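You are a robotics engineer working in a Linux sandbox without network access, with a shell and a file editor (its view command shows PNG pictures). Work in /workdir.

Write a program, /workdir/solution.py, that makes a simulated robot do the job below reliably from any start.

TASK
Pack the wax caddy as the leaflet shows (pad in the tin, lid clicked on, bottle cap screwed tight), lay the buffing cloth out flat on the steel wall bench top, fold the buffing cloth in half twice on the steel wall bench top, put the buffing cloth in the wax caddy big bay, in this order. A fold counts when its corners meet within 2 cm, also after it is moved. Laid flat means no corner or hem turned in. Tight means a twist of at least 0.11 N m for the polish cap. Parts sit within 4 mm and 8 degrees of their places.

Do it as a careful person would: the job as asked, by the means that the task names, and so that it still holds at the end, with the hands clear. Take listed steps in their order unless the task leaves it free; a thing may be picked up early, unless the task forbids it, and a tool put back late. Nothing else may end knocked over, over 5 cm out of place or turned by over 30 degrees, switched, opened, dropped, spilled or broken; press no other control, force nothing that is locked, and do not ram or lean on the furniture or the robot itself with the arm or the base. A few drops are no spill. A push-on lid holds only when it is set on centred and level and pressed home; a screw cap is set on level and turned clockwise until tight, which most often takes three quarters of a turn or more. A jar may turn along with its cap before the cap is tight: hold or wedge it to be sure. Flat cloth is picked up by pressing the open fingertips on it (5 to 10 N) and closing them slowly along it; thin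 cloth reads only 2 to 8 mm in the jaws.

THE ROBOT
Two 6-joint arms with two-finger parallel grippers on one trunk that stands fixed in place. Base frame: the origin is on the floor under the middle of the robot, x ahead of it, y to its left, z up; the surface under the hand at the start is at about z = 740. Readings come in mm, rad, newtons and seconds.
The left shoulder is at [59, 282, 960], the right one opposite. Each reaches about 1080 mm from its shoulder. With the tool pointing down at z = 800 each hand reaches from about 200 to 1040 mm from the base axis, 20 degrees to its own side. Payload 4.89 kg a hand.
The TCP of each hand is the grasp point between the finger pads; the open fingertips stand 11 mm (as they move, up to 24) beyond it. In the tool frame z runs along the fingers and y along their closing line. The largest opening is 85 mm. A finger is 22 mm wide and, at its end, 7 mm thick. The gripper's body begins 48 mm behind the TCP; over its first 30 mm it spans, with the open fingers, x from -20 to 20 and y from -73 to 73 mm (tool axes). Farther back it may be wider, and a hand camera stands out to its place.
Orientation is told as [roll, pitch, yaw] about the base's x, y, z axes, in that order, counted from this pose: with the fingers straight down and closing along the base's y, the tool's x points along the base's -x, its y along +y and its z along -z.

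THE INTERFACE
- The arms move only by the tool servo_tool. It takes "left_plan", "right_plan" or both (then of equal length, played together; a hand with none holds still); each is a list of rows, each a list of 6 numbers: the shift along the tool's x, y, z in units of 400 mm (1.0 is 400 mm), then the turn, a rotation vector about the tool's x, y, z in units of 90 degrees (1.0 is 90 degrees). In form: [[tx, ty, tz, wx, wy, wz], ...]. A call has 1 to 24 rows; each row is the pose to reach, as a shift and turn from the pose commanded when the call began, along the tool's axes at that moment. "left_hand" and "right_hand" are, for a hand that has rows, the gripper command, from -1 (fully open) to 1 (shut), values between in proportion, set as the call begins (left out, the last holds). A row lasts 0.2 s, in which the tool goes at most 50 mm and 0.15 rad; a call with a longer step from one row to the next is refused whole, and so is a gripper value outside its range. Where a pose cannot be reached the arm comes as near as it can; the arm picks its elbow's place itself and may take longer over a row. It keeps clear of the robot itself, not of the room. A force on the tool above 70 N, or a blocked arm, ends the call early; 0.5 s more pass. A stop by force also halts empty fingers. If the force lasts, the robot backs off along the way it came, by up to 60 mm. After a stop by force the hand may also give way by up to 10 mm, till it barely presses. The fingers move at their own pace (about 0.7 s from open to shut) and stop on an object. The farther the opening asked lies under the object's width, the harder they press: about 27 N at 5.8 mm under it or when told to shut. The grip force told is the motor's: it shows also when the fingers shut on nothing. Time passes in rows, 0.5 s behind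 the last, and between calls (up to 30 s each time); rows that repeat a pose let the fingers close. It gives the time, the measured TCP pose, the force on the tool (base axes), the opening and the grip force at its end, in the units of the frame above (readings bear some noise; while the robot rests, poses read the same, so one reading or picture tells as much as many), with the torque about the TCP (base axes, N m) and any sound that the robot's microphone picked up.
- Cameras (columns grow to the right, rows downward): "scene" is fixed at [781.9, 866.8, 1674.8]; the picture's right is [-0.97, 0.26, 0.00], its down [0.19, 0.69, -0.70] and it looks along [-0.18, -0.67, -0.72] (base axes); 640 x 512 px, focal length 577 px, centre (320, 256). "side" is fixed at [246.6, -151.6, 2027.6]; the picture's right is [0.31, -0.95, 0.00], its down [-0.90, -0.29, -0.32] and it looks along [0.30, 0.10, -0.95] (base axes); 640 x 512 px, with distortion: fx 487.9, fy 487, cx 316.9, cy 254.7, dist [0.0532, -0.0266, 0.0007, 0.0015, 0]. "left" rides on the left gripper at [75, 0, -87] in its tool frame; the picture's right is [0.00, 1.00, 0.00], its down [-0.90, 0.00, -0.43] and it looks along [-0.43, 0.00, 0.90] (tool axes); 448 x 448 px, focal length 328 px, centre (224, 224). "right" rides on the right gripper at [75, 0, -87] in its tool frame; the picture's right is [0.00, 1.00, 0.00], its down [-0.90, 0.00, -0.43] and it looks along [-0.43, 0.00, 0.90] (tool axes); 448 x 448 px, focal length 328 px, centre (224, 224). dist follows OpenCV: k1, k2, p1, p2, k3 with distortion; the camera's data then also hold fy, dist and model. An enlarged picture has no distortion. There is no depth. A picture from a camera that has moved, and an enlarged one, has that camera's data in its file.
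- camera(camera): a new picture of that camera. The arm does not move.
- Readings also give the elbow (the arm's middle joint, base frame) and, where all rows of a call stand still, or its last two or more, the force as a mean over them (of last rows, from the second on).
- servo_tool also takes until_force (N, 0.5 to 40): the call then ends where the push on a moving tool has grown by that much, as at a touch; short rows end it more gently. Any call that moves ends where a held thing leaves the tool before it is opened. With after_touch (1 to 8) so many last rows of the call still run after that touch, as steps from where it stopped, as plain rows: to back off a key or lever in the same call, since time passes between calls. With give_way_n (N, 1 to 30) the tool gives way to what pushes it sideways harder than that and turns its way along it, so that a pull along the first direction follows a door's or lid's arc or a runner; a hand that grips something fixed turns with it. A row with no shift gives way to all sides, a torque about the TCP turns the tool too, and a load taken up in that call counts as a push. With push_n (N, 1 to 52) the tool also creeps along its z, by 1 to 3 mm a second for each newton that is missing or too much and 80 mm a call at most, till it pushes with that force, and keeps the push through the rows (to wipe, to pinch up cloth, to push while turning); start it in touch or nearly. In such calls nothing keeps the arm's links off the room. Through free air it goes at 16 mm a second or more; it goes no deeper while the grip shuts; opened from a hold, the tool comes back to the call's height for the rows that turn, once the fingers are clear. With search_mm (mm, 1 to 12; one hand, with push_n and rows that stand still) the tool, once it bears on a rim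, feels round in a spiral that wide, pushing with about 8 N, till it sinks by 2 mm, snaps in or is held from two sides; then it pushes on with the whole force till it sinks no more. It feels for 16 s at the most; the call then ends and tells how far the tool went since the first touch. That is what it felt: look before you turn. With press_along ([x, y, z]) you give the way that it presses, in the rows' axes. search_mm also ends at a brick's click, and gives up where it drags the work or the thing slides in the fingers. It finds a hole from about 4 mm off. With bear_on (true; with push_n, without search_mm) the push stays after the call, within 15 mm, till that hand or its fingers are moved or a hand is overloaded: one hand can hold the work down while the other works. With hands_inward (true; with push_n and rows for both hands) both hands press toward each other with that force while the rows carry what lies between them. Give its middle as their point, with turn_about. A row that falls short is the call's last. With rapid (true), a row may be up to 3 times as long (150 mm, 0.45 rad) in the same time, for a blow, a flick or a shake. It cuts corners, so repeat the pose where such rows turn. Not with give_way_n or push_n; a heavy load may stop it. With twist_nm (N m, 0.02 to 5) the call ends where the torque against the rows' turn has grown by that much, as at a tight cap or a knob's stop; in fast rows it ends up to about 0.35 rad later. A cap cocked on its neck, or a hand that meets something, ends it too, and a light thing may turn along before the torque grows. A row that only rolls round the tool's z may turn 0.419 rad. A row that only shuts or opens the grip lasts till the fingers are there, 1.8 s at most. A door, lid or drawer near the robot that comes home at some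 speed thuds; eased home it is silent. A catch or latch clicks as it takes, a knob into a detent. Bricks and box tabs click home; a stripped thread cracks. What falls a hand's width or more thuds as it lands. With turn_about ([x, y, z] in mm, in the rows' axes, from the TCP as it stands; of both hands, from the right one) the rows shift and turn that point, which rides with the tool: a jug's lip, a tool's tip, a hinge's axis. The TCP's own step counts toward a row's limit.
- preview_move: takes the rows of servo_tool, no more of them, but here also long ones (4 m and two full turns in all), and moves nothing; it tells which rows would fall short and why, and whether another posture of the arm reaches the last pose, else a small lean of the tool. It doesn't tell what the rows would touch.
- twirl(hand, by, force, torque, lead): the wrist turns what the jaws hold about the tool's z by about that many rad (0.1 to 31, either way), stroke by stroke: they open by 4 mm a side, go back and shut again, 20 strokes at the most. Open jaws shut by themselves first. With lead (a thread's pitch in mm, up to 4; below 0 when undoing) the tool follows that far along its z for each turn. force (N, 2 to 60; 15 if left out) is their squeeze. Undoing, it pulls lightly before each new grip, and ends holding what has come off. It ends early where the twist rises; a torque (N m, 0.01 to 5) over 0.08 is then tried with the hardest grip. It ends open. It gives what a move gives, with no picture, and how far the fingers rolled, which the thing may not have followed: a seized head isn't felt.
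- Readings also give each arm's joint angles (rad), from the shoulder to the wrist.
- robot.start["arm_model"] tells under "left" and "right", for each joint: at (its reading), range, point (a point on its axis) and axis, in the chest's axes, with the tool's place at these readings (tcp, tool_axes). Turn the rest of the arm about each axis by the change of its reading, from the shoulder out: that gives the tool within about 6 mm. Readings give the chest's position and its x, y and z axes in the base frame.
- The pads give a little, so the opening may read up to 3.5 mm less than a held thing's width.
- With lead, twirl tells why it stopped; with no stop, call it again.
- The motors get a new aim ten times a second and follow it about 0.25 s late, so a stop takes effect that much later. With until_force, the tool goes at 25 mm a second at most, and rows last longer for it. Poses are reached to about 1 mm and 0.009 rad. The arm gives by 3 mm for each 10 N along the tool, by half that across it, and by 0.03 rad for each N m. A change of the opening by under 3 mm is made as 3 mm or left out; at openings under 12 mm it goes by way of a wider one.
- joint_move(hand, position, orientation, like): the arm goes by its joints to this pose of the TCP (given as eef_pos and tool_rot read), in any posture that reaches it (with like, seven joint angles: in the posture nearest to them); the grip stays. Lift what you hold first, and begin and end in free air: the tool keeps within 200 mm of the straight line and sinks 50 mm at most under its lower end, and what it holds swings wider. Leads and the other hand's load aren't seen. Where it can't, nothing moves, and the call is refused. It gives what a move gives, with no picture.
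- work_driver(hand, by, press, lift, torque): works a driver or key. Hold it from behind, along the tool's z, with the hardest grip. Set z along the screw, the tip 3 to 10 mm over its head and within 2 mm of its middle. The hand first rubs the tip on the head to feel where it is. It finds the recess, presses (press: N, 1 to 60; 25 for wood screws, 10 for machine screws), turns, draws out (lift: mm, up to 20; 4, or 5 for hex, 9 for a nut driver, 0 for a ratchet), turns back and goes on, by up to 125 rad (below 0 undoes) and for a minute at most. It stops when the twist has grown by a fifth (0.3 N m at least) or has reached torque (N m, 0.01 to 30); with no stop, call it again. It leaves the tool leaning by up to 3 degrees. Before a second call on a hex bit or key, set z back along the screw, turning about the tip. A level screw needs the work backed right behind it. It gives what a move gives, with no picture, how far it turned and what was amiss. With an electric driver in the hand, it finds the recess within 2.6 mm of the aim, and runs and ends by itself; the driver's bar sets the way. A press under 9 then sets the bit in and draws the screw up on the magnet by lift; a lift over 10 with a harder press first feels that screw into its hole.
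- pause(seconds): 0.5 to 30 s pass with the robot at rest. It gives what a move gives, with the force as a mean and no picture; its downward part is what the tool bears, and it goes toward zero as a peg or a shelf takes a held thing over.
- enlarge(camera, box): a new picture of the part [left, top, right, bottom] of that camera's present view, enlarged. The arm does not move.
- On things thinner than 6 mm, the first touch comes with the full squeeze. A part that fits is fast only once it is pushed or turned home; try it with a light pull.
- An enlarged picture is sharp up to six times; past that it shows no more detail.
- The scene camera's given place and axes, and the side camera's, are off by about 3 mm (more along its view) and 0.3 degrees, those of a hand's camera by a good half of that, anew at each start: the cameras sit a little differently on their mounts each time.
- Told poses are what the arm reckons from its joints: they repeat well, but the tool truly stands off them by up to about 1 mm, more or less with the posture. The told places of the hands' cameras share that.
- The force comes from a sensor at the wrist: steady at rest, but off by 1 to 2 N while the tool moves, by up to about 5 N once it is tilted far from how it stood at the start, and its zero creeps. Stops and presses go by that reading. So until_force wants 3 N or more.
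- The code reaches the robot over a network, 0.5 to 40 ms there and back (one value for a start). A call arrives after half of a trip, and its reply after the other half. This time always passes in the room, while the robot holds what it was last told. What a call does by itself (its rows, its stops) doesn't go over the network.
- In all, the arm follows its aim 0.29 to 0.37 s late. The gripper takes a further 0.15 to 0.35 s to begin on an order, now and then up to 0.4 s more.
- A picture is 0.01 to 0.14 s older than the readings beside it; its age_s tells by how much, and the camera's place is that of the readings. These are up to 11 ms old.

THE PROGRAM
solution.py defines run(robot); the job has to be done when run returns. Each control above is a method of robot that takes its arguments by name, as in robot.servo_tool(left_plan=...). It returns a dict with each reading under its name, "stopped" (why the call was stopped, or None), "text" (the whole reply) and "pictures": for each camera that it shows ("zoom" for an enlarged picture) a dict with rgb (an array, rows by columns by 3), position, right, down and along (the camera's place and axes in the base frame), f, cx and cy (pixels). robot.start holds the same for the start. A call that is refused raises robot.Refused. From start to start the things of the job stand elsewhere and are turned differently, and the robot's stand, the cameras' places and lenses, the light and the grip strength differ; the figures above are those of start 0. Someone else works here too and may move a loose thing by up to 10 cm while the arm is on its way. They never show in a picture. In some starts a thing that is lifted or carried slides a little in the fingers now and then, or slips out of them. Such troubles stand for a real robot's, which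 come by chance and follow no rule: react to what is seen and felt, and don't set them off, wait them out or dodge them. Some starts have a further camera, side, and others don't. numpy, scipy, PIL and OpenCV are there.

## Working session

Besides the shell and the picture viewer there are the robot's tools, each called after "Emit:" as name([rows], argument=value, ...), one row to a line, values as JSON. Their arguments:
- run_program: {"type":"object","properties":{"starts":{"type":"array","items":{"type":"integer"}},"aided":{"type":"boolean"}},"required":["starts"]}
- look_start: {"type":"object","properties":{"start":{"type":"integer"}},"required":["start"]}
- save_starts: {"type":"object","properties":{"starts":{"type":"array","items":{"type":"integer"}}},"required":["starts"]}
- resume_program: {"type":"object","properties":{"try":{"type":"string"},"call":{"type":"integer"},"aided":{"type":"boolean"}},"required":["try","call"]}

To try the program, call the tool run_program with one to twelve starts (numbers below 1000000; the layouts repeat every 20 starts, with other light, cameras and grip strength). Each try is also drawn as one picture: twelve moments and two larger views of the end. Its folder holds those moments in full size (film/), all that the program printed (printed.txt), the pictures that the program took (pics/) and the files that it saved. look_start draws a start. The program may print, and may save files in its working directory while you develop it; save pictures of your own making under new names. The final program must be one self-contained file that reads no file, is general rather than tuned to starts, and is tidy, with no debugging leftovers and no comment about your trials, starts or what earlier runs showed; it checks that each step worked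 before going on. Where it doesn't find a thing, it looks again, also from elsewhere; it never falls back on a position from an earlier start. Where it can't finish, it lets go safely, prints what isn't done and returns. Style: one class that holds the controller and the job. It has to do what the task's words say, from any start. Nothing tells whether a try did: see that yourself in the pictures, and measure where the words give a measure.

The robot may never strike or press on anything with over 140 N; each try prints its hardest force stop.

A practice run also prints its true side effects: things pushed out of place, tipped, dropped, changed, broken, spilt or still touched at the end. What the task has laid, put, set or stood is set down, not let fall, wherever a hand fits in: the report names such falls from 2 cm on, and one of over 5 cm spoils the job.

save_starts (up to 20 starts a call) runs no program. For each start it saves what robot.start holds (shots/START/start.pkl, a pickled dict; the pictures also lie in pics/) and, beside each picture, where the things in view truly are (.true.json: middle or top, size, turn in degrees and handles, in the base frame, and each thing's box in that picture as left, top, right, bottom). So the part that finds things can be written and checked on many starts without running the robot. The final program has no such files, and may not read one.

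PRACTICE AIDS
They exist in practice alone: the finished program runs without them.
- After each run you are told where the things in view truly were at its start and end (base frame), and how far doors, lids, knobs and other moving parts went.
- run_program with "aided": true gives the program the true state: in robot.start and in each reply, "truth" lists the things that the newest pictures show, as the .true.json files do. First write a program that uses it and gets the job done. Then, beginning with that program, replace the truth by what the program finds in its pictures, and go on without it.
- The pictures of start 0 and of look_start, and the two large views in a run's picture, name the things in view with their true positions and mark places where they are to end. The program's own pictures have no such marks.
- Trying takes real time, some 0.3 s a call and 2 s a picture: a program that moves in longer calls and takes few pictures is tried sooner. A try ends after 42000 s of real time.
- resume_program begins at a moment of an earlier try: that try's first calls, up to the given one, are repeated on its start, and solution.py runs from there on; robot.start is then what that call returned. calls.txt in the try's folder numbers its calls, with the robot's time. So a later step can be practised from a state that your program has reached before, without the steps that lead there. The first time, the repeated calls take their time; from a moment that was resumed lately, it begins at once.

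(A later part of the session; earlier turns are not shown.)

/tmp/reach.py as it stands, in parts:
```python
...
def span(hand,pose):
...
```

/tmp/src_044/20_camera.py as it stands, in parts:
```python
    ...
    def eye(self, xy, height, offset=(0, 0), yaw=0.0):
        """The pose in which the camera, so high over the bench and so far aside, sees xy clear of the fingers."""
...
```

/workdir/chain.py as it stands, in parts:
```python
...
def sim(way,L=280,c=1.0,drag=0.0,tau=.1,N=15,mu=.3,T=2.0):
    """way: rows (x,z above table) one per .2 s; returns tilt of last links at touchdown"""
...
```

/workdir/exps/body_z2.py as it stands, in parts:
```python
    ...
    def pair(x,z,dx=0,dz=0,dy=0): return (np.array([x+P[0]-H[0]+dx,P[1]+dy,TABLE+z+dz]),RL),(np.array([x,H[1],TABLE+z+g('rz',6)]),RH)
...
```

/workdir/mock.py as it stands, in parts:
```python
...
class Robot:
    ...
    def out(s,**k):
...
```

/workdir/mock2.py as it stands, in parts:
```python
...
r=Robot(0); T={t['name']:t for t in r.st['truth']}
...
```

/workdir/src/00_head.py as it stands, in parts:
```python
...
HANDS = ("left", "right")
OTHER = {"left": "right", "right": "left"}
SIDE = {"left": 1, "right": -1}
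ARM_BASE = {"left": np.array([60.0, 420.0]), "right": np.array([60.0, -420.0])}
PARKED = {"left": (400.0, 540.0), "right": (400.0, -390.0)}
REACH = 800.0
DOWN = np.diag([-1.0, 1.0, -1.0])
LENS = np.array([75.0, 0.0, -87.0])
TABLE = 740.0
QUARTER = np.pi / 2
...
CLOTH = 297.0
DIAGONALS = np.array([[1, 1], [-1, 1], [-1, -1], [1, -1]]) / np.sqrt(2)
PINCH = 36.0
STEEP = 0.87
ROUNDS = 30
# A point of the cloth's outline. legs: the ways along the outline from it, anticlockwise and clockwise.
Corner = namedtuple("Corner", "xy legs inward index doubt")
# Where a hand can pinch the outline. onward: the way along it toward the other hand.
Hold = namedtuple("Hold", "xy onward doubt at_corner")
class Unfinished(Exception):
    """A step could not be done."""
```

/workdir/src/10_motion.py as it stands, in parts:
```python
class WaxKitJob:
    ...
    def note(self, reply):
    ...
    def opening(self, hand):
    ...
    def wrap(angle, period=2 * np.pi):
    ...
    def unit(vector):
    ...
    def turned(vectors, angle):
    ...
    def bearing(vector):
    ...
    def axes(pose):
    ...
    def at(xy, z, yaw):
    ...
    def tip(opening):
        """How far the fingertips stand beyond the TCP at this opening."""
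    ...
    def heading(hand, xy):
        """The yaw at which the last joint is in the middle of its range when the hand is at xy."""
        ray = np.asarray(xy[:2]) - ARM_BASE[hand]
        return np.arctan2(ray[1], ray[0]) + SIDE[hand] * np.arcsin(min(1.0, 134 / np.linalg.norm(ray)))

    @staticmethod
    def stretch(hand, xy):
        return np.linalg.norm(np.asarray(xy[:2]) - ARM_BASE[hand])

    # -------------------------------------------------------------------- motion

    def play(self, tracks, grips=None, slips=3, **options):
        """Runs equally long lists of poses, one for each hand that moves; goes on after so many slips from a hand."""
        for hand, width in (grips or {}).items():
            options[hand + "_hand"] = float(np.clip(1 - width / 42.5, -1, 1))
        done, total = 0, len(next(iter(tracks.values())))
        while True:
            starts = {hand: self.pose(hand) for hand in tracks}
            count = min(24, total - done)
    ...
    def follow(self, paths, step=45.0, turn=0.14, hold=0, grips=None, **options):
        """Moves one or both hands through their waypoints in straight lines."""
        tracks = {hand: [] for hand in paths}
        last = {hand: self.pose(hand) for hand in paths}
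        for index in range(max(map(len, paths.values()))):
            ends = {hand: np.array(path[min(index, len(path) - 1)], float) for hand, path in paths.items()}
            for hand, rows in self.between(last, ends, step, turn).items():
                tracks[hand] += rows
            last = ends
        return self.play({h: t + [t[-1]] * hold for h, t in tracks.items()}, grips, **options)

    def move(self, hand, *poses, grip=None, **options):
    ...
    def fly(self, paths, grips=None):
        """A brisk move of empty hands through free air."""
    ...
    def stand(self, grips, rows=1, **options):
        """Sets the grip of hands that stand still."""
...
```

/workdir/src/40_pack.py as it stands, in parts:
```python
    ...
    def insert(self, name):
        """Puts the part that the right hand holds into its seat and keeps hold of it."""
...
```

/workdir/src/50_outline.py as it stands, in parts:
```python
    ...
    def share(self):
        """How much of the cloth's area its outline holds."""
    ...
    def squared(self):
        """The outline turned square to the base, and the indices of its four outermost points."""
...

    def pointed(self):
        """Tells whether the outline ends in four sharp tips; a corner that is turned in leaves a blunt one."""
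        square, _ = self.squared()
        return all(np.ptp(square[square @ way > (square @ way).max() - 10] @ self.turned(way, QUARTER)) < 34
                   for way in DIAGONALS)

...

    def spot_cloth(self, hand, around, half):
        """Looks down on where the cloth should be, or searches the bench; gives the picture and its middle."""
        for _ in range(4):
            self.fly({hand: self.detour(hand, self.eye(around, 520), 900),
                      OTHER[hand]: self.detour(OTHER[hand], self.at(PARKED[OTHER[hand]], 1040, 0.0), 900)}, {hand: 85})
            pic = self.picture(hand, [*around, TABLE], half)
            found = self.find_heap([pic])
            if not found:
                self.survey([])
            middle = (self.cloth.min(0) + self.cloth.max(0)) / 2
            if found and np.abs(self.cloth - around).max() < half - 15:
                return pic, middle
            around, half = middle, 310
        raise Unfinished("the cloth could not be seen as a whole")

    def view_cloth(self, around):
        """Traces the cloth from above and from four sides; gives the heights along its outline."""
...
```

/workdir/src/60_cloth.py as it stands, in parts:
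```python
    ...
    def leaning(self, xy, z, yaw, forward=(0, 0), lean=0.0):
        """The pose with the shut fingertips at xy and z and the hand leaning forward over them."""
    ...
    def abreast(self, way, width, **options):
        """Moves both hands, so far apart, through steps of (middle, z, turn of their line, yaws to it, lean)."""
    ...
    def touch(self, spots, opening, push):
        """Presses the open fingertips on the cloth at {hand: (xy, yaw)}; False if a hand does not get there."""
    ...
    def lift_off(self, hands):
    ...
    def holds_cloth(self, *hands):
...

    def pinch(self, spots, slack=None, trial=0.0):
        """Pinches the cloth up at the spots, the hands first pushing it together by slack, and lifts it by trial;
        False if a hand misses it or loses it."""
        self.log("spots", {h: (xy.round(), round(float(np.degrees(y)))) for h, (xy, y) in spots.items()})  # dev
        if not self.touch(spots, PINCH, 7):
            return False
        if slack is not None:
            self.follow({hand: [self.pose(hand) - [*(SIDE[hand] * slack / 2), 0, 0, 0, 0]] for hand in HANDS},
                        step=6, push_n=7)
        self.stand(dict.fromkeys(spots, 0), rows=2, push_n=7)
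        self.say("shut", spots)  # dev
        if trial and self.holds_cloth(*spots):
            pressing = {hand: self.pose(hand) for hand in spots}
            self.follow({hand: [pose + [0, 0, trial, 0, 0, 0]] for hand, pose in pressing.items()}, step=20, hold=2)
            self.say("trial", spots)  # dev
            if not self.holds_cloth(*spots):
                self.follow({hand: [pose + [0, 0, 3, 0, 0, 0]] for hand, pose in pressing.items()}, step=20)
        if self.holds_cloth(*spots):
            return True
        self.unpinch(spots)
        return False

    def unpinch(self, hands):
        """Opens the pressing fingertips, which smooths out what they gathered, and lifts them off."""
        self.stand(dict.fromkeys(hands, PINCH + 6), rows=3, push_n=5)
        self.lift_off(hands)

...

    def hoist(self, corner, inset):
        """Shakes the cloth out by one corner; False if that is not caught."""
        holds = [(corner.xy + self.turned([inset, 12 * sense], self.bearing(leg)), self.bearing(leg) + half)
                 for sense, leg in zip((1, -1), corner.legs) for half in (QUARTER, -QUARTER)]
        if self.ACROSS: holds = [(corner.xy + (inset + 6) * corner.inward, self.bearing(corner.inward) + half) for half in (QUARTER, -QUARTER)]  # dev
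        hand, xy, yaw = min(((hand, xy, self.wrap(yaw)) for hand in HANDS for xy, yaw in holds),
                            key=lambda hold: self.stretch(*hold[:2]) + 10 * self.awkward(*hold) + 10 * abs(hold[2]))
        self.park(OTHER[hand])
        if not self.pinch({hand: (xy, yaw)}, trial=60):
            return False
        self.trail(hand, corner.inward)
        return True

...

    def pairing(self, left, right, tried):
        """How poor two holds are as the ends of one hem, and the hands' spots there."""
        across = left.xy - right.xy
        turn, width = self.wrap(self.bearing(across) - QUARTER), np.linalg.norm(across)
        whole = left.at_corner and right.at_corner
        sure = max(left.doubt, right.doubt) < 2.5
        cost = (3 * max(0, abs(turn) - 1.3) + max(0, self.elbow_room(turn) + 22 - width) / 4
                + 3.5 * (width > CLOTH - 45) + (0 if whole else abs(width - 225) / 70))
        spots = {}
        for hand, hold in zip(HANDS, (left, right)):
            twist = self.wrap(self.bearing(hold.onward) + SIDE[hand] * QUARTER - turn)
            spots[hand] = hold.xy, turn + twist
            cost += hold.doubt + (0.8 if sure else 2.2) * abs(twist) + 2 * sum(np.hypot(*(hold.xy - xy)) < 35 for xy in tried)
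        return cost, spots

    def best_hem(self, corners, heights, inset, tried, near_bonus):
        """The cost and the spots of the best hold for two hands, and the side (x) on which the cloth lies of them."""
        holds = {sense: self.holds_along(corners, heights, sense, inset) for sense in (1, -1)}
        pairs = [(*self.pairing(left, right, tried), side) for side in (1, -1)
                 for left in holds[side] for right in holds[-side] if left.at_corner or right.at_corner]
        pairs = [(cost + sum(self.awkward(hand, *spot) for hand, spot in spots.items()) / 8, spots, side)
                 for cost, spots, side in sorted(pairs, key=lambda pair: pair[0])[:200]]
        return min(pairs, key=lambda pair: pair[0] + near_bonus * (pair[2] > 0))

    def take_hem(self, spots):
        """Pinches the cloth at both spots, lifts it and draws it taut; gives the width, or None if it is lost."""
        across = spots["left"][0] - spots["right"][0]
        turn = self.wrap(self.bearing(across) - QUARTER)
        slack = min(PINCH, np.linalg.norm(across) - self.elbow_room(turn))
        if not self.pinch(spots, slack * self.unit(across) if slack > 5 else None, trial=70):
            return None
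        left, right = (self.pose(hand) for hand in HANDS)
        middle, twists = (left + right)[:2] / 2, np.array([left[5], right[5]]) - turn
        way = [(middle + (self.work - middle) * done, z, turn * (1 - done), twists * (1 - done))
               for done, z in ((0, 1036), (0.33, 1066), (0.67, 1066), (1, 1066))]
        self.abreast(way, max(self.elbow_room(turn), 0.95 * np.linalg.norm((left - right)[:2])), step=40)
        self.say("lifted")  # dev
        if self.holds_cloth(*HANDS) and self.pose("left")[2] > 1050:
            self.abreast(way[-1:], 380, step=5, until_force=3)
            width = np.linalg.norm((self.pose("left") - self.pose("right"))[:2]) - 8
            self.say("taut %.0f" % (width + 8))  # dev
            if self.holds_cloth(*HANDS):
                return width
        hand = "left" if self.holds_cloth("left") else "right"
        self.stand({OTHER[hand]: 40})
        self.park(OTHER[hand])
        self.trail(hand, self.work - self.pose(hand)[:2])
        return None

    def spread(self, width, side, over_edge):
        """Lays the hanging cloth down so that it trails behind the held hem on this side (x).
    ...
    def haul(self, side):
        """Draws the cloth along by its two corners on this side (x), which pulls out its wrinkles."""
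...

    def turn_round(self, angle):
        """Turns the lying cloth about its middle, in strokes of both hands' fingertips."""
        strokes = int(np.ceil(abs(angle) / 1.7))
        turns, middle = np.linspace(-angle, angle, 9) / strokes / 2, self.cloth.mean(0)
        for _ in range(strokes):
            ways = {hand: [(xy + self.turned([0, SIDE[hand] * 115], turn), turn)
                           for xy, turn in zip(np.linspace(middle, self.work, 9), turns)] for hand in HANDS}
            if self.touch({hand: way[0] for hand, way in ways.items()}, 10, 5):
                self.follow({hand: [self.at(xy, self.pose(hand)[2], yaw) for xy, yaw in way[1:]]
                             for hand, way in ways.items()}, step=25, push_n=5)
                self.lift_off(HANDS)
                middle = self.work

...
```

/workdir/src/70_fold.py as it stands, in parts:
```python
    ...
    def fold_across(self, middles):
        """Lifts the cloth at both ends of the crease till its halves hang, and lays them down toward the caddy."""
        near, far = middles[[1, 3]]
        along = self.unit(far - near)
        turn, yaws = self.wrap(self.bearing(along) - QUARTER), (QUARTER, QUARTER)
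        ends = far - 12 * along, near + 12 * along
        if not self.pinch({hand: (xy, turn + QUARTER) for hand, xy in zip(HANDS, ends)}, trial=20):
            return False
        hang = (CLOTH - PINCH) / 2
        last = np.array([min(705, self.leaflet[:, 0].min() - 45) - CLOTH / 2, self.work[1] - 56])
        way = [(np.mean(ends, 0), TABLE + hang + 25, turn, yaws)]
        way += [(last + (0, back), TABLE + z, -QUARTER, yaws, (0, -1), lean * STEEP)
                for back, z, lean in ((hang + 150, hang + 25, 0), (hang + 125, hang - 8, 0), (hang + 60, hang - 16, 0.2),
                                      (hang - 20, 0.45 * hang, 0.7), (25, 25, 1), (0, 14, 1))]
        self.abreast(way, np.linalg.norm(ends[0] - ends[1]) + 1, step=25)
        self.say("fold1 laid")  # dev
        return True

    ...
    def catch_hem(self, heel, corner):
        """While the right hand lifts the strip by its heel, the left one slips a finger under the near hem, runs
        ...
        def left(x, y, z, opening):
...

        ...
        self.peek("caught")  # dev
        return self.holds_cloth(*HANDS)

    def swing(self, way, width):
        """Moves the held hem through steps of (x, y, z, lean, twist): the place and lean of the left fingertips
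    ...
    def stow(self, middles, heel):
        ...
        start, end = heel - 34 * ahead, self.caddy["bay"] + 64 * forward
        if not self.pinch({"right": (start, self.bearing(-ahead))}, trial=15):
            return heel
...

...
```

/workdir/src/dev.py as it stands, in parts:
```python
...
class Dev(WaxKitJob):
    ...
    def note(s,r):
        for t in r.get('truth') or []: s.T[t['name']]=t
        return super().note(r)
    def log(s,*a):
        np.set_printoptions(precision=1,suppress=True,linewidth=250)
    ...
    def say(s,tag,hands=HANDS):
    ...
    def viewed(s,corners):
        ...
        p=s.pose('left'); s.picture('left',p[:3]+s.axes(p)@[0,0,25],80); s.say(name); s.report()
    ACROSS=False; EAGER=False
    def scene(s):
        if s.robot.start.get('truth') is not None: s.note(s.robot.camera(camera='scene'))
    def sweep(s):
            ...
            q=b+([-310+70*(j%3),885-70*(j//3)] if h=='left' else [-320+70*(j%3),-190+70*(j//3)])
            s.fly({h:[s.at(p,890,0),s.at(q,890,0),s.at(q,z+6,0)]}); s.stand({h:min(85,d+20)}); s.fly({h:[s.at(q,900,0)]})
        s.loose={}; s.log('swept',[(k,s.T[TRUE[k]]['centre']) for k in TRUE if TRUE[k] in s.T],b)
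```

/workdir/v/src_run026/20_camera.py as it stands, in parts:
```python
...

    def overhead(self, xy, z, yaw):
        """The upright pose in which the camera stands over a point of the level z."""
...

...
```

View /workdir/m1.png

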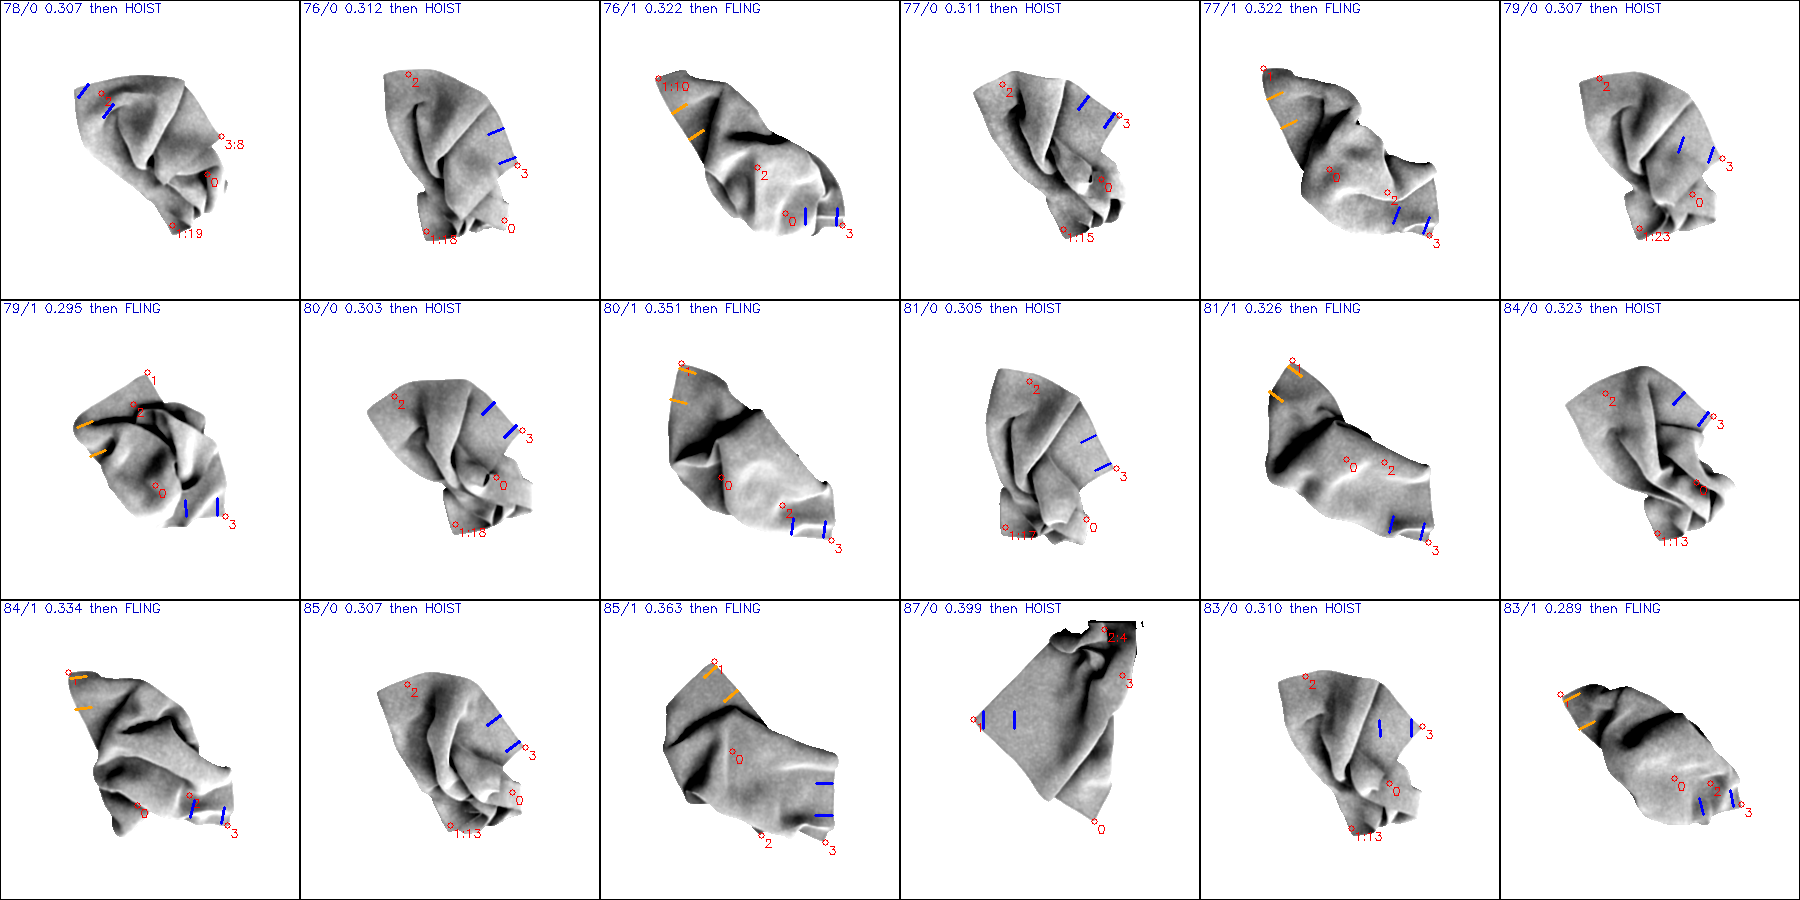

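```bash
cd /workdir; cat chain.py; grep -n 'self.eye(' src/*.py; cat src/30_scene.py | head -80; grep -n ' 217\.[0-9] s' runs/046_start76/calls.txt; grep -n 'VIEW p33' runs/046_start85/log.txt
```

```text
import numpy as np,sys
def sim(way,L=280,c=1.0,drag=0.0,tau=.1,N=15,mu=.3,T=2.0):
    """way: rows (x,z above table) one per .2 s; returns tilt of last links at touchdown"""
    dt=.001; l=L/N; way=np.array(way,float); p=np.c_[np.full(N+1,way[0,0]),way[0,1]-l*np.arange(N+1)]; v=p*0; a=way[0].copy(); b=a.copy(); out=None; hist=[]
    for i in range(int(T/dt)):
        t=i*dt; aim=np.array([np.interp(t/.2,range(len(way)),way[:,k]) for k in (0,1)]); a+=(aim-a)*dt/tau; b+=(a-b)*dt/tau
        d=np.gradient(p,axis=0); d/=np.linalg.norm(d,axis=1,keepdims=True); n=np.c_[d[:,1],-d[:,0]]; vn=(v*n).sum(1,keepdims=True)
        v+=dt*(np.array([0,-9810.])-c*v-drag*np.abs(vn)*vn*n); q=p+v*dt; q[0]=b
        for _ in range(3):
            e=q[1:]-q[:-1]; r=np.linalg.norm(e,axis=1); u=e/r[:,None]; A=np.diag(np.r_[1,np.full(N-1,2.)]); o=-(u[1:]*u[:-1]).sum(1); A+=np.diag(o,1)+np.diag(o,-1)
            lam=np.linalg.solve(A,r-l)[:,None]*u; q[1:]-=lam; q[1:-1]+=lam[1:]
        v=(q-p)/dt; p=q
        if i%50==0: hist.append(p.copy())
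        if p[-1,1]<0 or p[:,1].min()<0:
            e=p[-3]-p[-1]; return t,np.degrees(np.arctan2(e[0],e[1])),p[-1,0],v[-1],b.copy(),min(h[-1,0] for h in hist)
    return None
if __name__=='__main__':
  W={'slow':[(0,326),(10,295)]+[(10+32*i,295-12*i) for i in range(1,4)]+[(106+26*i,259-23*i) for i in range(1,9)],
  'A':[(0,326),(140,290),(260,205),(340,80),(390,30)],
  'A2':[(0,300),(140,260),(260,175),(340,60),(390,30)],
  'B':[(0,326),(130,260),(240,165),(330,60),(390,30)],
  'C':[(0,326),(148,326),(270,245),(350,125),(390,30)],
  'D':[(0,290),(148,275),(270,195),(350,75),(390,30)],
  'E':[(150,326),(20,326),(0,326),(140,285),(260,200),(340,80),(390,30)],
  'F':[(150,326),(5,326),(145,285),(260,200),(340,80),(390,30)],
  'G':[(290,326),(145,326),(0,326),(140,285),(260,200),(340,80),(390,30)],
  'H':[(290,326),(145,326),(0,326),(120,245),(230,150),(330,60),(390,30)],
  'I':[(290,326),(145,326),(0,326),(100,220),(200,115),(310,40),(390,30)]}
  for k,w in W.items():
    print(k,*['| t%.2f ang %3.0f x %4.0f vx %4.0f back %4.0f'%(r[0],r[1],r[2],r[3][0],r[5]) for r in (sim(w,c=c,drag=d) for c,d in((.3,0),(.5,.004),(4,0),(10,0)))])
src/30_scene.py:131:                self.fly({"left": [self.eye((x, y), height, (-40, 0))],
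src/30_scene.py:132:                          "right": [self.eye((x, y - 530), height, (-40, 0))]})
src/30_scene.py:154:            self.travel(hand, self.eye(xy, 440, offset), 85)
src/50_outline.py:84:            self.fly({hand: self.detour(hand, self.eye(around, 520), 900),
src/50_outline.py:101:            self.fly({"left": [self.eye(middle, 410, offset)]})
src/50_outline.py:112:            self.fly({hand: self.detour(hand, self.eye(around, 200 + 1.5 * half, yaw=yaw), 900),
src/70_fold.py:31:        self.fly({"left": [self.raised("left", 930), self.eye(middle, 400, (0, 90))]}, {"left": 85})

    # ------------------------------------------------- finding the parts and the caddy

    @staticmethod
    def roundness(colours, radius):
        """For each point of a plan, how much of the circle round it (radius in cells) is an edge."""
        shade = cv2.GaussianBlur(np.log(colours + 25), (0, 0), 0.8)
        along_x, along_y = np.gradient(shade, axis=(0, 1))
        strength = (along_x ** 2 + along_y ** 2).sum(-1) + 0.004
        fields = [(along_x ** 2 - along_y ** 2).sum(-1) / strength, 2 * (along_x * along_y).sum(-1) / strength]
        x, y = np.mgrid[-int(radius + 4):int(radius + 4) + 1, -int(radius + 4):int(radius + 4) + 1]
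        ring = np.exp(-(np.hypot(x, y) - radius) ** 2 / 2)
        kernels = [ring * wave(2 * np.arctan2(y, x)) / ring.sum() for wave in (np.cos, np.sin)]
        return sum(cv2.filter2D(np.nan_to_num(field), -1, kernel) for field, kernel in zip(fields, kernels))

    def likeness(self, pic, name, points, z, pitch):
        """For each point, how well the circle of this thing, seen at height z, fits there."""
        radius, colour = CIRCLES[name][:2]
        colours = self.sample(pic, points, z)
        size = 2 * int(0.55 * radius / pitch) + 1
        inside = cv2.blur(np.nan_to_num(self.tint(colours, colour)), (size, size))
        hidden = cv2.blur(np.isnan(colours[..., 0]).astype(np.float32), (2 * size, 2 * size)) > 0.12
        return np.where(hidden, np.nan, self.roundness(colours, radius / pitch) * inside)

    def find_part(self, views, name, low, high):
        """Where several views agree that the part stands, or None."""
        points = self.grid(low, high, 1.8)
        z = TABLE + PARTS[name].height - CIRCLES[name][2]
        score = self.mean_seen([self.likeness(pic, name, points, z, 1.8) for pic in views], 2)
        for other, xy in self.loose.items():
            if other != name:
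                score[np.linalg.norm(points - xy, axis=-1) < PARTS[other].width / 2 + 12] = 0
        back = self.turned(self.unit(self.leaflet[1] - self.leaflet[0]), -QUARTER)
        score[((points - self.leaflet[0]) @ back > 0) & (points[..., 1] < self.leaflet[1, 1] + 20)] = 0
        self.last = score, points  # dev
        return points.reshape(-1, 2)[score.argmax()] if score.max() > (0.28 if name == "bottle" else 0.4) else None

    def find_caddy(self, views):
        points = self.grid((300, -750), (1050, 50), 2.0)
        blue = self.mean_seen([self.tint(self.sample(pic, points, 770), "blue") for pic in views])
        border = points[tuple(self.outline(cv2.blur(blue, (3, 3)) > 0.6).T)]
        if len(border) < 300:
            return False
        middle, sides, angle = cv2.minAreaRect(border.astype(np.float32))
        self.last = sides  # dev
        angle = self.wrap(np.radians(angle) + QUARTER * (sides[0] < sides[1]), np.pi)
        if np.abs(np.sort(sides) - (222, 300)).max() > 14:
            return False
        self.caddy = {name: middle + self.turned(place, angle) for name, place in CADDY.items()}
        return True

    def find_leaflet(self, views):
        """The lower edge of the leaflet: a line 420 mm long on the bench, brighter behind than before."""
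        best = 0.3
        for angle in np.radians(np.arange(-16, 17, 2)):
            points = self.turned(self.grid((-230, -600), (230, 600), 3.0), angle) + (800, 0)
            steps = []
            for pic in views:
                colours = self.sample(pic, points, TABLE + 1)
                behind, before = np.roll(colours, -2, 0), np.roll(colours, 2, 0)
                rise = np.log((behind[..., 0] + 25) / (before[..., 0] + 25))
                steps.append(np.tanh(8 * rise) * self.tint(behind, "white"))
            score = cv2.blur(self.mean_seen(steps, 2), (140, 2))[4:-4, 70:-70]
            if score.max() > best:
                best, middle = score.max(), points[4:-4, 70:-70].reshape(-1, 2)[score.argmax()]
                self.leaflet = middle + self.turned([[0, -210], [0, 210]], angle)
        self.last = best  # dev
        return best > 0.3

    def find_heap(self, views):
        points = self.grid((200, -600), (1050, 700), 2.0)
        purple = self.mean_seen([self.tint(self.sample(pic, points, TABLE + 10), "purple") for pic in views])
        border = points[tuple(self.outline(purple > 0.4).T)]
        if len(border) > 100:
            self.cloth = border
        return len(border) > 100

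    def fit_circle(self, pic, name, xy, z):
        """The middle and radius of the thing's circle near xy in a close picture, or None."""
        radius = CIRCLES[name][0]
164:164 217.3 s pause
165:165 217.3 s enlarge
34:[1425 224.0] VIEW p33 0.965 0.97 760.0 1.2T2 1.4T0 2.3T1 3.9 4.2 [[704, 155, 741], [703, -127, 742], [409, -126, 741], [428, 147, 760]]
```

```bash
cd /workdir; cat > /tmp/ch1.py <<'E'
import sys; sys.path.insert(0,'/workdir')
from chain import *
# x = forward; back = 260 - x
W={'slow':[(0,155),(15,135),(25,122),(47,119),(68,116),(90,114)],
'spread(L280)':None,
'V1':[(0,150),(110,115),(190,65),(215,45)],
'V1b':[(0,138),(130,100),(200,55)],
'V1c':[(0,136),(145,110),(200,60)],
'V2':[(140,160),(0,160),(135,105),(200,55)],
'V2b':[(140,160),(0,145),(130,85),(200,50)],
'V2c':[(140,170),(0,135),(130,75),(200,50)],
'V2d':[(280,160),(140,160),(0,145),(130,85),(200,50)],
'V2e':[(280,190),(140,175),(0,130),(130,70),(200,50)],
'V2f':[(280,190),(140,175),(0,115),(110,60),(200,50)]}
for k,w in W.items():
    L=133
    if w is None: L=283; w=[(0,312),(142,280),(262,195),(327,115),(357,70)]
    print(k,*['| t%.2f ang %3.0f x %4.0f vx %4.0f hand %4.0f %3.0f back %4.0f'%(r[0],r[1],r[2],r[3][0],*r[4],r[5]) for r in (sim(w,L=L,N=8 if L<200 else 15,c=c,drag=d) for c,d in((.3,0),(.5,.004),(5,0)))])
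E
python3 /tmp/ch1.py
```

```text
slow | t0.44 ang  -0 x   16 vx  118 hand   17 133 back    0 | t0.44 ang   0 x   16 vx  112 hand   17 133 back    0 | t0.44 ang   3 x   11 vx   84 hand   17 133 back    0
spread(L280) | t0.44 ang  49 x   50 vx  757 hand  166 252 back    0 | t0.44 ang  40 x   41 vx  583 hand  166 252 back    0 | t0.46 ang  39 x   37 vx  475 hand  181 243 back    0
V1 | t0.33 ang  32 x   30 vx  524 hand   78 123 back    0 | t0.33 ang  31 x   29 vx  466 hand   79 122 back    0 | t0.35 ang  32 x   29 vx  409 hand   87 119 back    0
V1b | t0.18 ang   7 x    0 vx   11 hand   29 130 back    0 | t0.18 ang   6 x    0 vx   11 hand   29 130 back    0 | t0.19 ang   6 x    0 vx   12 hand   32 129 back    0
V1c | t0.31 ang  43 x   34 vx  602 hand   93 116 back    0 | t0.32 ang  40 x   32 vx  535 hand   94 116 back    0 | t0.34 ang  41 x   35 vx  492 hand  104 113 back    0
V2 | t0.62 ang  53 x   51 vx  933 hand  138  98 back   -7 | t0.61 ang  52 x   50 vx  686 hand  134 100 back    8 | t0.60 ang  48 x   48 vx  460 hand  131 102 back   26
V2b | t0.60 ang  59 x   32 vx  760 hand  127  89 back   -8 | t0.41 ang  -7 x   50 vx -793 hand   67 130 back   56 | t0.41 ang -21 x   71 vx -628 hand   67 130 back   78
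V2c | t0.38 ang -16 x   56 vx -1009 hand   63 130 back   85 | t0.39 ang -23 x   69 vx -739 hand   63 129 back   93 | t0.40 ang -31 x   83 vx -585 hand   65 127 back  106
V2d | t0.79 ang  74 x   41 vx 1099 hand  124  91 back  -36 | t0.78 ang  65 x   34 vx  680 hand  123  92 back   -3 | t0.77 ang  56 x   28 vx  454 hand  120  94 back    8
V2e | t0.77 ang  80 x   30 vx  977 hand  120  84 back  -36 | t0.58 ang  -2 x   42 vx -795 hand   70 128 back   68 | t0.57 ang -19 x   75 vx -807 hand   70 130 back   94
V2f | t0.76 ang  79 x    5 vx  811 hand  103  78 back  -41 | t0.53 ang -18 x   84 vx -804 hand   70 130 back  111 | t0.55 ang -28 x   99 vx -787 hand   68 127 back  135
```

```bash
cd /workdir; cp -r src /tmp/src_046; python3 - <<'E'
import re
def sub(f,a,b):
    s=open('src/'+f).read(); assert s.count(a)==1,(f,a,s.count(a)); open('src/'+f,'w').write(s.replace(a,b))
sub('10_motion.py','''    # -------------------------------------------------------------------- motion
''','''    def span(self, hand, pose):
        """How far the end of the forearm is from the shoulder in this pose; the straight arm spans 817 mm."""
        fingers = self.axes(pose)[:, 2]
        wrist = pose[:3] - 242 * fingers
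        across = np.array([*self.turned([0, 1], self.heading(hand, wrist)), 0])
        arm = wrist - 100 * self.unit(np.cross(fingers, across)) - [*ARM_BASE[hand], SHOULDER]
        return np.linalg.norm(arm - (arm @ across) * across)

    def reachable(self, hand, pose):
        """The pose, drawn toward the arm's base if it lies too far out."""
        pose = np.array(pose, float)
        while self.span(hand, pose) > 800:
            pose[:2] += 3 * self.unit(ARM_BASE[hand] - pose[:2])
        return pose

    # -------------------------------------------------------------------- motion
''')
sub('10_motion.py','''{hand: np.array(path[min(index, len(path) - 1)], float) for hand''','''{hand: self.reachable(hand, path[min(index, len(path) - 1)]) for hand''')
sub('00_head.py','REACH = 800.0\n','SHOULDER = 960.0\nREACH = 800.0\n')
sub('20_camera.py','''    def overhead(''','''    def vantage(self, hand, xy, height, offset=(0, 0)):
        """Like eye, but from as much nearer to the arm's base as its reach needs."""
        while self.span(hand, self.eye(xy, height, offset)) > 790 and np.linalg.norm(offset) < 400:
            offset = offset + 10 * self.unit(ARM_BASE[hand] - xy - offset)
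        return self.eye(xy, height, offset)

    def overhead(''')
sub('50_outline.py','self.eye(around, 520)','self.vantage(hand, around, 520)')
sub('50_outline.py','self.eye(middle, 410, offset)','self.vantage("left", middle, 410, offset)')
s=open('src/50_outline.py').read()
a=s.index('    def pointed(self):'); b=s.index('    def spot_cloth')
s=s[:a]+'''    def tips(self, heights):
        """The place, the width and the height of the outline's four tips; a corner that is turned in is wide."""
        square, _ = self.squared()
        for way in DIAGONALS:
            depth = (square @ way).max() - square @ way
            yield Tip(self.cloth[depth < 5].mean(0), np.ptp(square[depth < 10] @ self.turned(way, QUARTER)) > 34,
                      heights[depth < 5].mean())

    def lies_flat(self, tips):
        """Tells whether the outline is the whole square, with four sharp corners and no dent in a hem."""
        square, indices = self.squared()
        ends = square[indices].astype(np.float32)
        dent = max(cv2.pointPolygonTest(ends, tuple(xy), True) for xy in square[::4])
        side = np.linalg.norm(ends - np.roll(ends, 1, 0), axis=1).min()
        if self.share() > 0.9: self.log("flat? side %.0f dent %.0f" % (side, dent), ["%.1f%s" % (t.height, "B" * int(t.blunt)) for t in tips])  # dev
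        return not any(tip.blunt for tip in tips) and self.share() > 0.965 and side > CLOTH - 17 and dent < 9

'''+s[b:]
open('src/50_outline.py','w').write(s)
sub('00_head.py','# Where a hand can pinch','Tip = namedtuple("Tip", "xy blunt height")\n# Where a hand can pinch')
sub('00_head.py','PINCH = 36.0\n','PINCH = 36.0\n# The jaws read less than the first with one ply of cloth in them, and more than the second with four.\nTWO_PLIES = (2.15, 3.35)\n')

s=open('src/60_cloth.py').read()
a=s.index('    def pinch(self'); b=s.index('    def unpinch')
s=s[:a]+'''    def pinch(self, spots, trials, slack=None, thickest=20):
        """Pinches the cloth up at the spots, the hands first pushing it together by slack, and tries the hold by
        lifting it to these heights; False, with the hands clear, if one of them has nothing or too much."""
        self.log("spots", {h: (xy.round(), round(float(np.degrees(y)))) for h, (xy, y) in spots.items()})  # dev
        if not self.touch(spots, PINCH, 7):
            return False
        if slack is not None:
            self.follow({hand: [self.pose(hand) - [*(SIDE[hand] * slack / 2), 0, 0, 0, 0]] for hand in HANDS},
                        step=6, push_n=7)
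        self.stand(dict.fromkeys(spots, 0), rows=2, push_n=7)
        self.say("shut", spots)  # dev
        pressing = {hand: self.pose(hand) for hand in spots}
        for height in trials:
            self.follow({hand: [pose + [0, 0, height, 0, 0, 0]] for hand, pose in pressing.items()}, step=20, hold=2)
            self.say("trial", spots)  # dev
            if not self.holds_cloth(*spots) or max(map(self.opening, spots)) > thickest:
                self.follow({hand: [pose + [0, 0, 3, 0, 0, 0]] for hand, pose in pressing.items()}, step=20)
                self.unpinch(spots)
                return False
        return True

'''+s[b:]
a=s.index('    def turn_round')
s=s[:a]+'''    def iron(self, corner):
        """Strokes a raised corner flat from within, while the other hand holds the cloth down."""
        middle = self.cloth.mean(0)
        outward = self.unit(corner - middle)
        hand, yaw = "left" if outward[1] > 0 else "right", self.wrap(self.bearing(outward) - QUARTER, np.pi)
        if self.touch({hand: (corner - 50 * outward, yaw), OTHER[hand]: (middle - 70 * outward, 0.0)}, 10, 4):
            self.stand({OTHER[hand]: 10}, rows=3, push_n=14, bear_on=True)
            self.move(hand, self.at(corner - 4 * outward, self.pose(hand)[2], yaw), step=5, push_n=4)
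            self.stand({hand: 10}, rows=8, push_n=15)
            self.say("ironed")  # dev
            self.lift_off(HANDS)

    def flatten(self):
        """Works the cloth by its free corners till it is seen to lie flat."""
        around, tried, hauls, ironed, stubborn = self.cloth.mean(0), [], [], 0, False
        while self.rounds < ROUNDS:
            self.rounds += 1
            heights = self.view_cloth(around)
            corners, tips, around = self.corners(heights), list(self.tips(heights)), self.cloth.mean(0)
            self.viewed(corners)  # dev
            ear = max(tips, key=lambda tip: tip.height + 2.5 * tip.blunt)
            self.lies_flat(tips) if self.share() > 0.95 and ear.height + 2.5 * ear.blunt > self.EAR and ironed < 2 else 0  # dev
            if self.share() > 0.95 and ear.height + 2.5 * ear.blunt > self.EAR and ironed < 2:
                self.log("IRON", ear.xy)  # dev
                self.iron(ear.xy)
                ironed += 1
            elif self.lies_flat(tips):
                return
            elif self.share() > 0.72 and (len(hauls) == 2 or hauls and not any(tip.blunt for tip in tips)):
                self.log("HAUL")  # dev
                self.haul(hauls.pop())
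            elif corners:
                inset, thickest = (30, 35, 26)[len(tried) // 2 % 3], TWO_PLIES[1] if len(tried) < 6 else 20
                cost, spots, side = self.best_hem(corners, heights, inset, tried)
                self.log("pair %.1f" % cost, side)  # dev
                hauls, ironed = [], 0
                if cost > 13:
                    corner = min(corners, key=lambda corner: corner.doubt + self.repeats(corner.xy, tried))
                    self.log("HOIST", corner.xy, round(corner.doubt, 1))  # dev
                    tried += [corner.xy] * 2
                    if self.hoist(corner, inset, thickest):
                        around, tried = self.work, []
                    continue
                self.log("SPREAD")  # dev
                tried += [xy for xy, _ in spots.values()]
                width = self.take_hem(spots, thickest)
                if width:
                    whole = 180 < width < 235
                    self.log("EDGE" if whole and side < 0 and stubborn else "FLING")  # dev
                    self.spread(width, side, whole and side < 0 and stubborn)
                    around, tried, hauls = self.work, [], [-side, side] if whole else []
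                    stubborn = stubborn or whole
        raise Unfinished("the cloth could not be laid flat")
'''
open('src/60_cloth.py','w').write(s)
sub('60_cloth.py','def hoist(self, corner, inset):','def hoist(self, corner, inset, thickest):')
s=open('src/60_cloth.py').read(); s=re.sub(r'.*self\.ACROSS.*\n','',s); open('src/60_cloth.py','w').write(s)
sub('60_cloth.py','self.pinch({hand: (xy, yaw)}, trial=60)','self.pinch({hand: (xy, yaw)}, (25, 60), thickest=thickest)')
sub('60_cloth.py','def take_hem(self, spots):','def take_hem(self, spots, thickest):')
sub('60_cloth.py','self.pinch(spots, slack * self.unit(across) if slack > 5 else None, trial=70)','self.pinch(spots, (25, 70), slack * self.unit(across) if slack > 5 else None, thickest)')
sub('60_cloth.py','''2 * sum(np.hypot(*(hold.xy - xy)) < 35 for xy in tried)''','''self.repeats(hold.xy, tried)''')
sub('60_cloth.py','''    def pairing(''','''    @staticmethod
    def repeats(xy, tried):
        """What speaks against a spot near those that were tried in vain."""
        return 1.5 * sum(np.linalg.norm(xy - other) < 30 for other in tried)

    def pairing(''')
sub('60_cloth.py','inset, tried, near_bonus):','inset, tried):')
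sub('60_cloth.py','near_bonus * (pair[2] > 0)','1.2 * (pair[2] > 0)')

s=open('src/70_fold.py').read()
a=s.index('        if not self.pinch({hand: (xy, turn + QUARTER)'); b=s.index('        self.say("fold1 laid")')
s=s[:a]+'''        if not self.pinch({hand: (xy, turn + QUARTER) for hand, xy in zip(HANDS, ends)}, [20]):
            return False
        width = np.linalg.norm(ends[0] - ends[1]) + 1
        last = np.array([min(680, self.leaflet[:, 0].min() - 45) - CLOTH / 2, self.work[1] - 56])
        while self.span("left", self.leaning(last + (width / 2, 0), TABLE + 14, 0.0, (0, -1), STEEP)) > 785:
            last[1] += 3

        def way(*steps):
            return [(last + (0, back), TABLE + z, -QUARTER, yaws, (0, -1), lean * STEEP) for back, z, lean in steps]
        if not self.BRISK: self.abreast([(np.mean(ends, 0), TABLE + 155, turn, yaws), *way((280, 155, 0), (255, 122, 0), (190, 114, 0.2), (110, 59, 0.7), (25, 25, 1), (0, 14, 1))], width, step=25); self.say("fold1 laid"); return True  # dev
        self.abreast([(np.mean(ends, 0), TABLE + 155, turn, yaws), *way((290, 148, 0))], width, step=25, hold=3)
        self.abreast(way((155, 115, 0.15), (100, 70, 0.45)), width, step=148, turn=0.4, rapid=True)
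        self.abreast(way((60, 42, 0.85), (25, 25, 1), (0, 14, 1)), width, step=20)
'''+s[b:]
open('src/70_fold.py','w').write(s)
sub('70_fold.py','return self.holds_cloth(*HANDS)\n\n    def swing','return self.holds_cloth(*HANDS) and self.opening("left") > TWO_PLIES[0]\n\n    def swing')
sub('70_fold.py','self.bearing(-ahead))}, trial=15)','self.bearing(-ahead))}, [15])')
sub('dev.py',"    ACROSS=False; EAGER=False\n","    BRISK=True; EAR=7.5\n")
sub('dev.py',"        return super().note(r)\n","""        r=super().note(r)
        if r.get('stopped') and not any(w in r['stopped'] for w in ('changed by as muc','left the tool')) or 'short' in (r.get('text') or ''):
            import inspect; s.log('  !STOP',[f.function for f in inspect.stack()[1:7] if f.function not in('play','follow','move')],(r.get('stopped') or '')[:160],[l[:160] for l in r['text'].split('\\n') if 'short' in l or 'hardest' in l])
        return r
""")
sub('dev.py',"s.fly({h:[s.at(p,890,0),s.at(q,890,0),s.at(q,z+6,0)]});","s.fly({h:[s.at(p,890,0),s.at(q,890,0),s.at(q,z+40,0)]}); s.move(h,s.at(q,z+8,0),step=20);")
E
grep -n 'pinch(' src/*.py; grep -n 'def uncover' -A32 src/40_pack.py; cat mock2.py | head -60
```

```text
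src/40_pack.py:135:        if self.pinch({"left": (middle + 15 * away, yaw)}):
src/60_cloth.py:46:    def pinch(self, spots, trials, slack=None, thickest=20):
src/60_cloth.py:63:                self.unpinch(spots)
src/60_cloth.py:67:    def unpinch(self, hands):
src/60_cloth.py:88:        self.unpinch([hand])
src/60_cloth.py:97:        if not self.pinch({hand: (xy, yaw)}, (25, 60), thickest=thickest):
src/60_cloth.py:152:        if not self.pinch(spots, (25, 70), slack * self.unit(across) if slack > 5 else None, thickest):
src/70_fold.py:10:        if not self.pinch({hand: (xy, turn + QUARTER) for hand, xy in zip(HANDS, ends)}, [20]):
src/70_fold.py:125:        if not self.pinch({"right": (start, self.bearing(-ahead))}, [15]):
src/70_fold.py:137:        self.unpinch(["right"])
129:    def uncover(self, xy):
130-        """Draws the cloth a little away from a point."""
131-        middle = self.cloth.mean(0)
132-        away = self.unit(middle - xy)
133-        yaw = self.wrap(self.bearing(away), np.pi)
134-        self.park("right")
135-        if self.pinch({"left": (middle + 15 * away, yaw)}):
136-            self.move("left", self.raised("left", 785), self.at(middle + 80 * away, 785, yaw), step=15)
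137-            self.stand({"left": 45})
138-        self.move("left", self.raised("left", 880))
139-
140-    def fetch(self, name):
141-        """Ends with the part in the right hand; the left one brings it nearer if need be."""
142-        pulls = 0
143-        for _ in range(10):
144-            if name not in self.loose:
145-                self.survey([name])
146-            xy = self.loose.get(name, self.cloth.mean(0) - 100)
147-            covered = np.linalg.norm(self.cloth - xy, axis=1).min() < PARTS[name].width / 2 + 2
148-            if pulls < 2 and (covered or name not in self.loose):
149-                self.log("uncover", name, xy)  # dev
150-                self.uncover(xy)
151-                self.loose.pop(name, None)
152-                pulls += 1
153-            if name not in self.loose:
154-                continue
155-            hand = "right" if self.stretch("right", xy) < REACH else "left"
156-            self.park(OTHER[hand])
157-            if not self.pick(hand, name):
158-                self.look_again(hand, name)
159-            elif hand == "left":
160-                self.set_down(hand, name)
161-            else:
"""smoke test: mock robot, vision of parts by truth, cloth pictures replayed from run 014"""
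import sys,inspect,random
src=open('/workdir/mock.py').read().split("os.makedirs")[0]; exec(src)
sys.path.insert(0,'/workdir'); from off import load,TRUE
os.makedirs('/tmp/mock',exist_ok=True); os.chdir('/tmp/mock'); os.system('rm -f *')
ns=runpy.run_path('/workdir/solution.py'); J=ns['WaxKitJob']; g=J.pose.__globals__
r=Robot(0); T={t['name']:t for t in r.st['truth']}
SEQ=sys.argv[1].split(',') if len(sys.argv)>1 else ['0/a0','0/b','0/c0','0/d0','1/c1','1/c2','1/d2']; GS=['1/d2','1/f1','1/f2','1/f3']; st={'v':-1,'i':0,'g':-1}
def picture(s,hand,around=None,half=None):
    fn=[f.function for f in inspect.stack()[1:4]]
    if 'spot_cloth' in fn: st['v']+=1; st['i']=0
    if 'spot_cloth' in fn or 'view_cloth' in fn:
        st['i']+=1; return load('/workdir/runs/014_start%s_%d'%(SEQ[min(st['v'],len(SEQ)-1)],st['i']-1))
    if 'gauge' in fn: st['g']+=1; return load('/workdir/runs/014_start%s_0'%GS[min(3,st['g']//2)])
    return load('/workdir/runs/014_start0/a0_0')
J.picture=picture
def survey(s,names):
    c=np.array(T['wax caddy']['centre'][:2]); s.caddy={k:c+v for k,v in g['CADDY'].items()}
    L=T['leaflet']; s.leaflet=np.array(L['centre'][:2])+s.turned([[-96.5,-210],[-96.5,210]],np.radians(L['yaw']+90))
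    C=np.array(T['buffing cloth']['corners'])[:,:2]; s.cloth=np.vstack([np.linspace(C[i],C[(i+1)%4],150) for i in range(4)])
    for n in names: s.loose[n]=np.array(T[TRUE[n]]['centre'][:2])
J.survey=survey
def fit(s,pic,name,xy,z): s.last=1; return np.array([*xy,10.])
J.fit_circle=fit
J.find_part=lambda s,v,n,lo,hi:np.array(T[TRUE[n]]['centre'][:2])
GG={'n':0}
def gauge(s,hand,around,half):
    n=GG['n']; GG['n']+=1
    sz=np.array([(297,297),(152,152),(152,152)][min(n,2)],float); c=np.array(s.work if n<2 else s.caddy['bay'])+(3,2)
    if n==0: c=c+(30,20)
    s.fly({hand: s.detour(hand, s.eye(c, 400, yaw=-np.pi/2), 900)})
    C=c+np.array([[1,1],[-1,1],[-1,-1],[1,-1]])*sz/2; s.cloth=np.vstack([np.linspace(C[i],C[(i+1)%4],150) for i in range(4)])
    return (C+np.roll(C,-1,0))/2,sz
J.gauge=gauge
J.outermost=lambda s,p,a,w:np.array(a,float)
_sp=J.spot_cloth
J.spot_cloth=lambda s,h,a,half: _sp(s,h,a,half) if h=='left' else (None,a)
_so=r.servo_tool
def servo(**k):
    if k.get('until_force')==3: k={a:([[v*.1 for v in row] for row in b] if a.endswith('plan') else b) for a,b in k.items()}
    o=_so(**k)
    if k.get('push_n')==48: o['right_wrist_torque']=[0,0,.2]; 
    if k.get('push_n')==30: o['text']='heard: snap'
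    return o
r.servo_tool=servo
ns['run'](r); print('mock ok',r.n,'calls',round(r.st['t']),'s')
```

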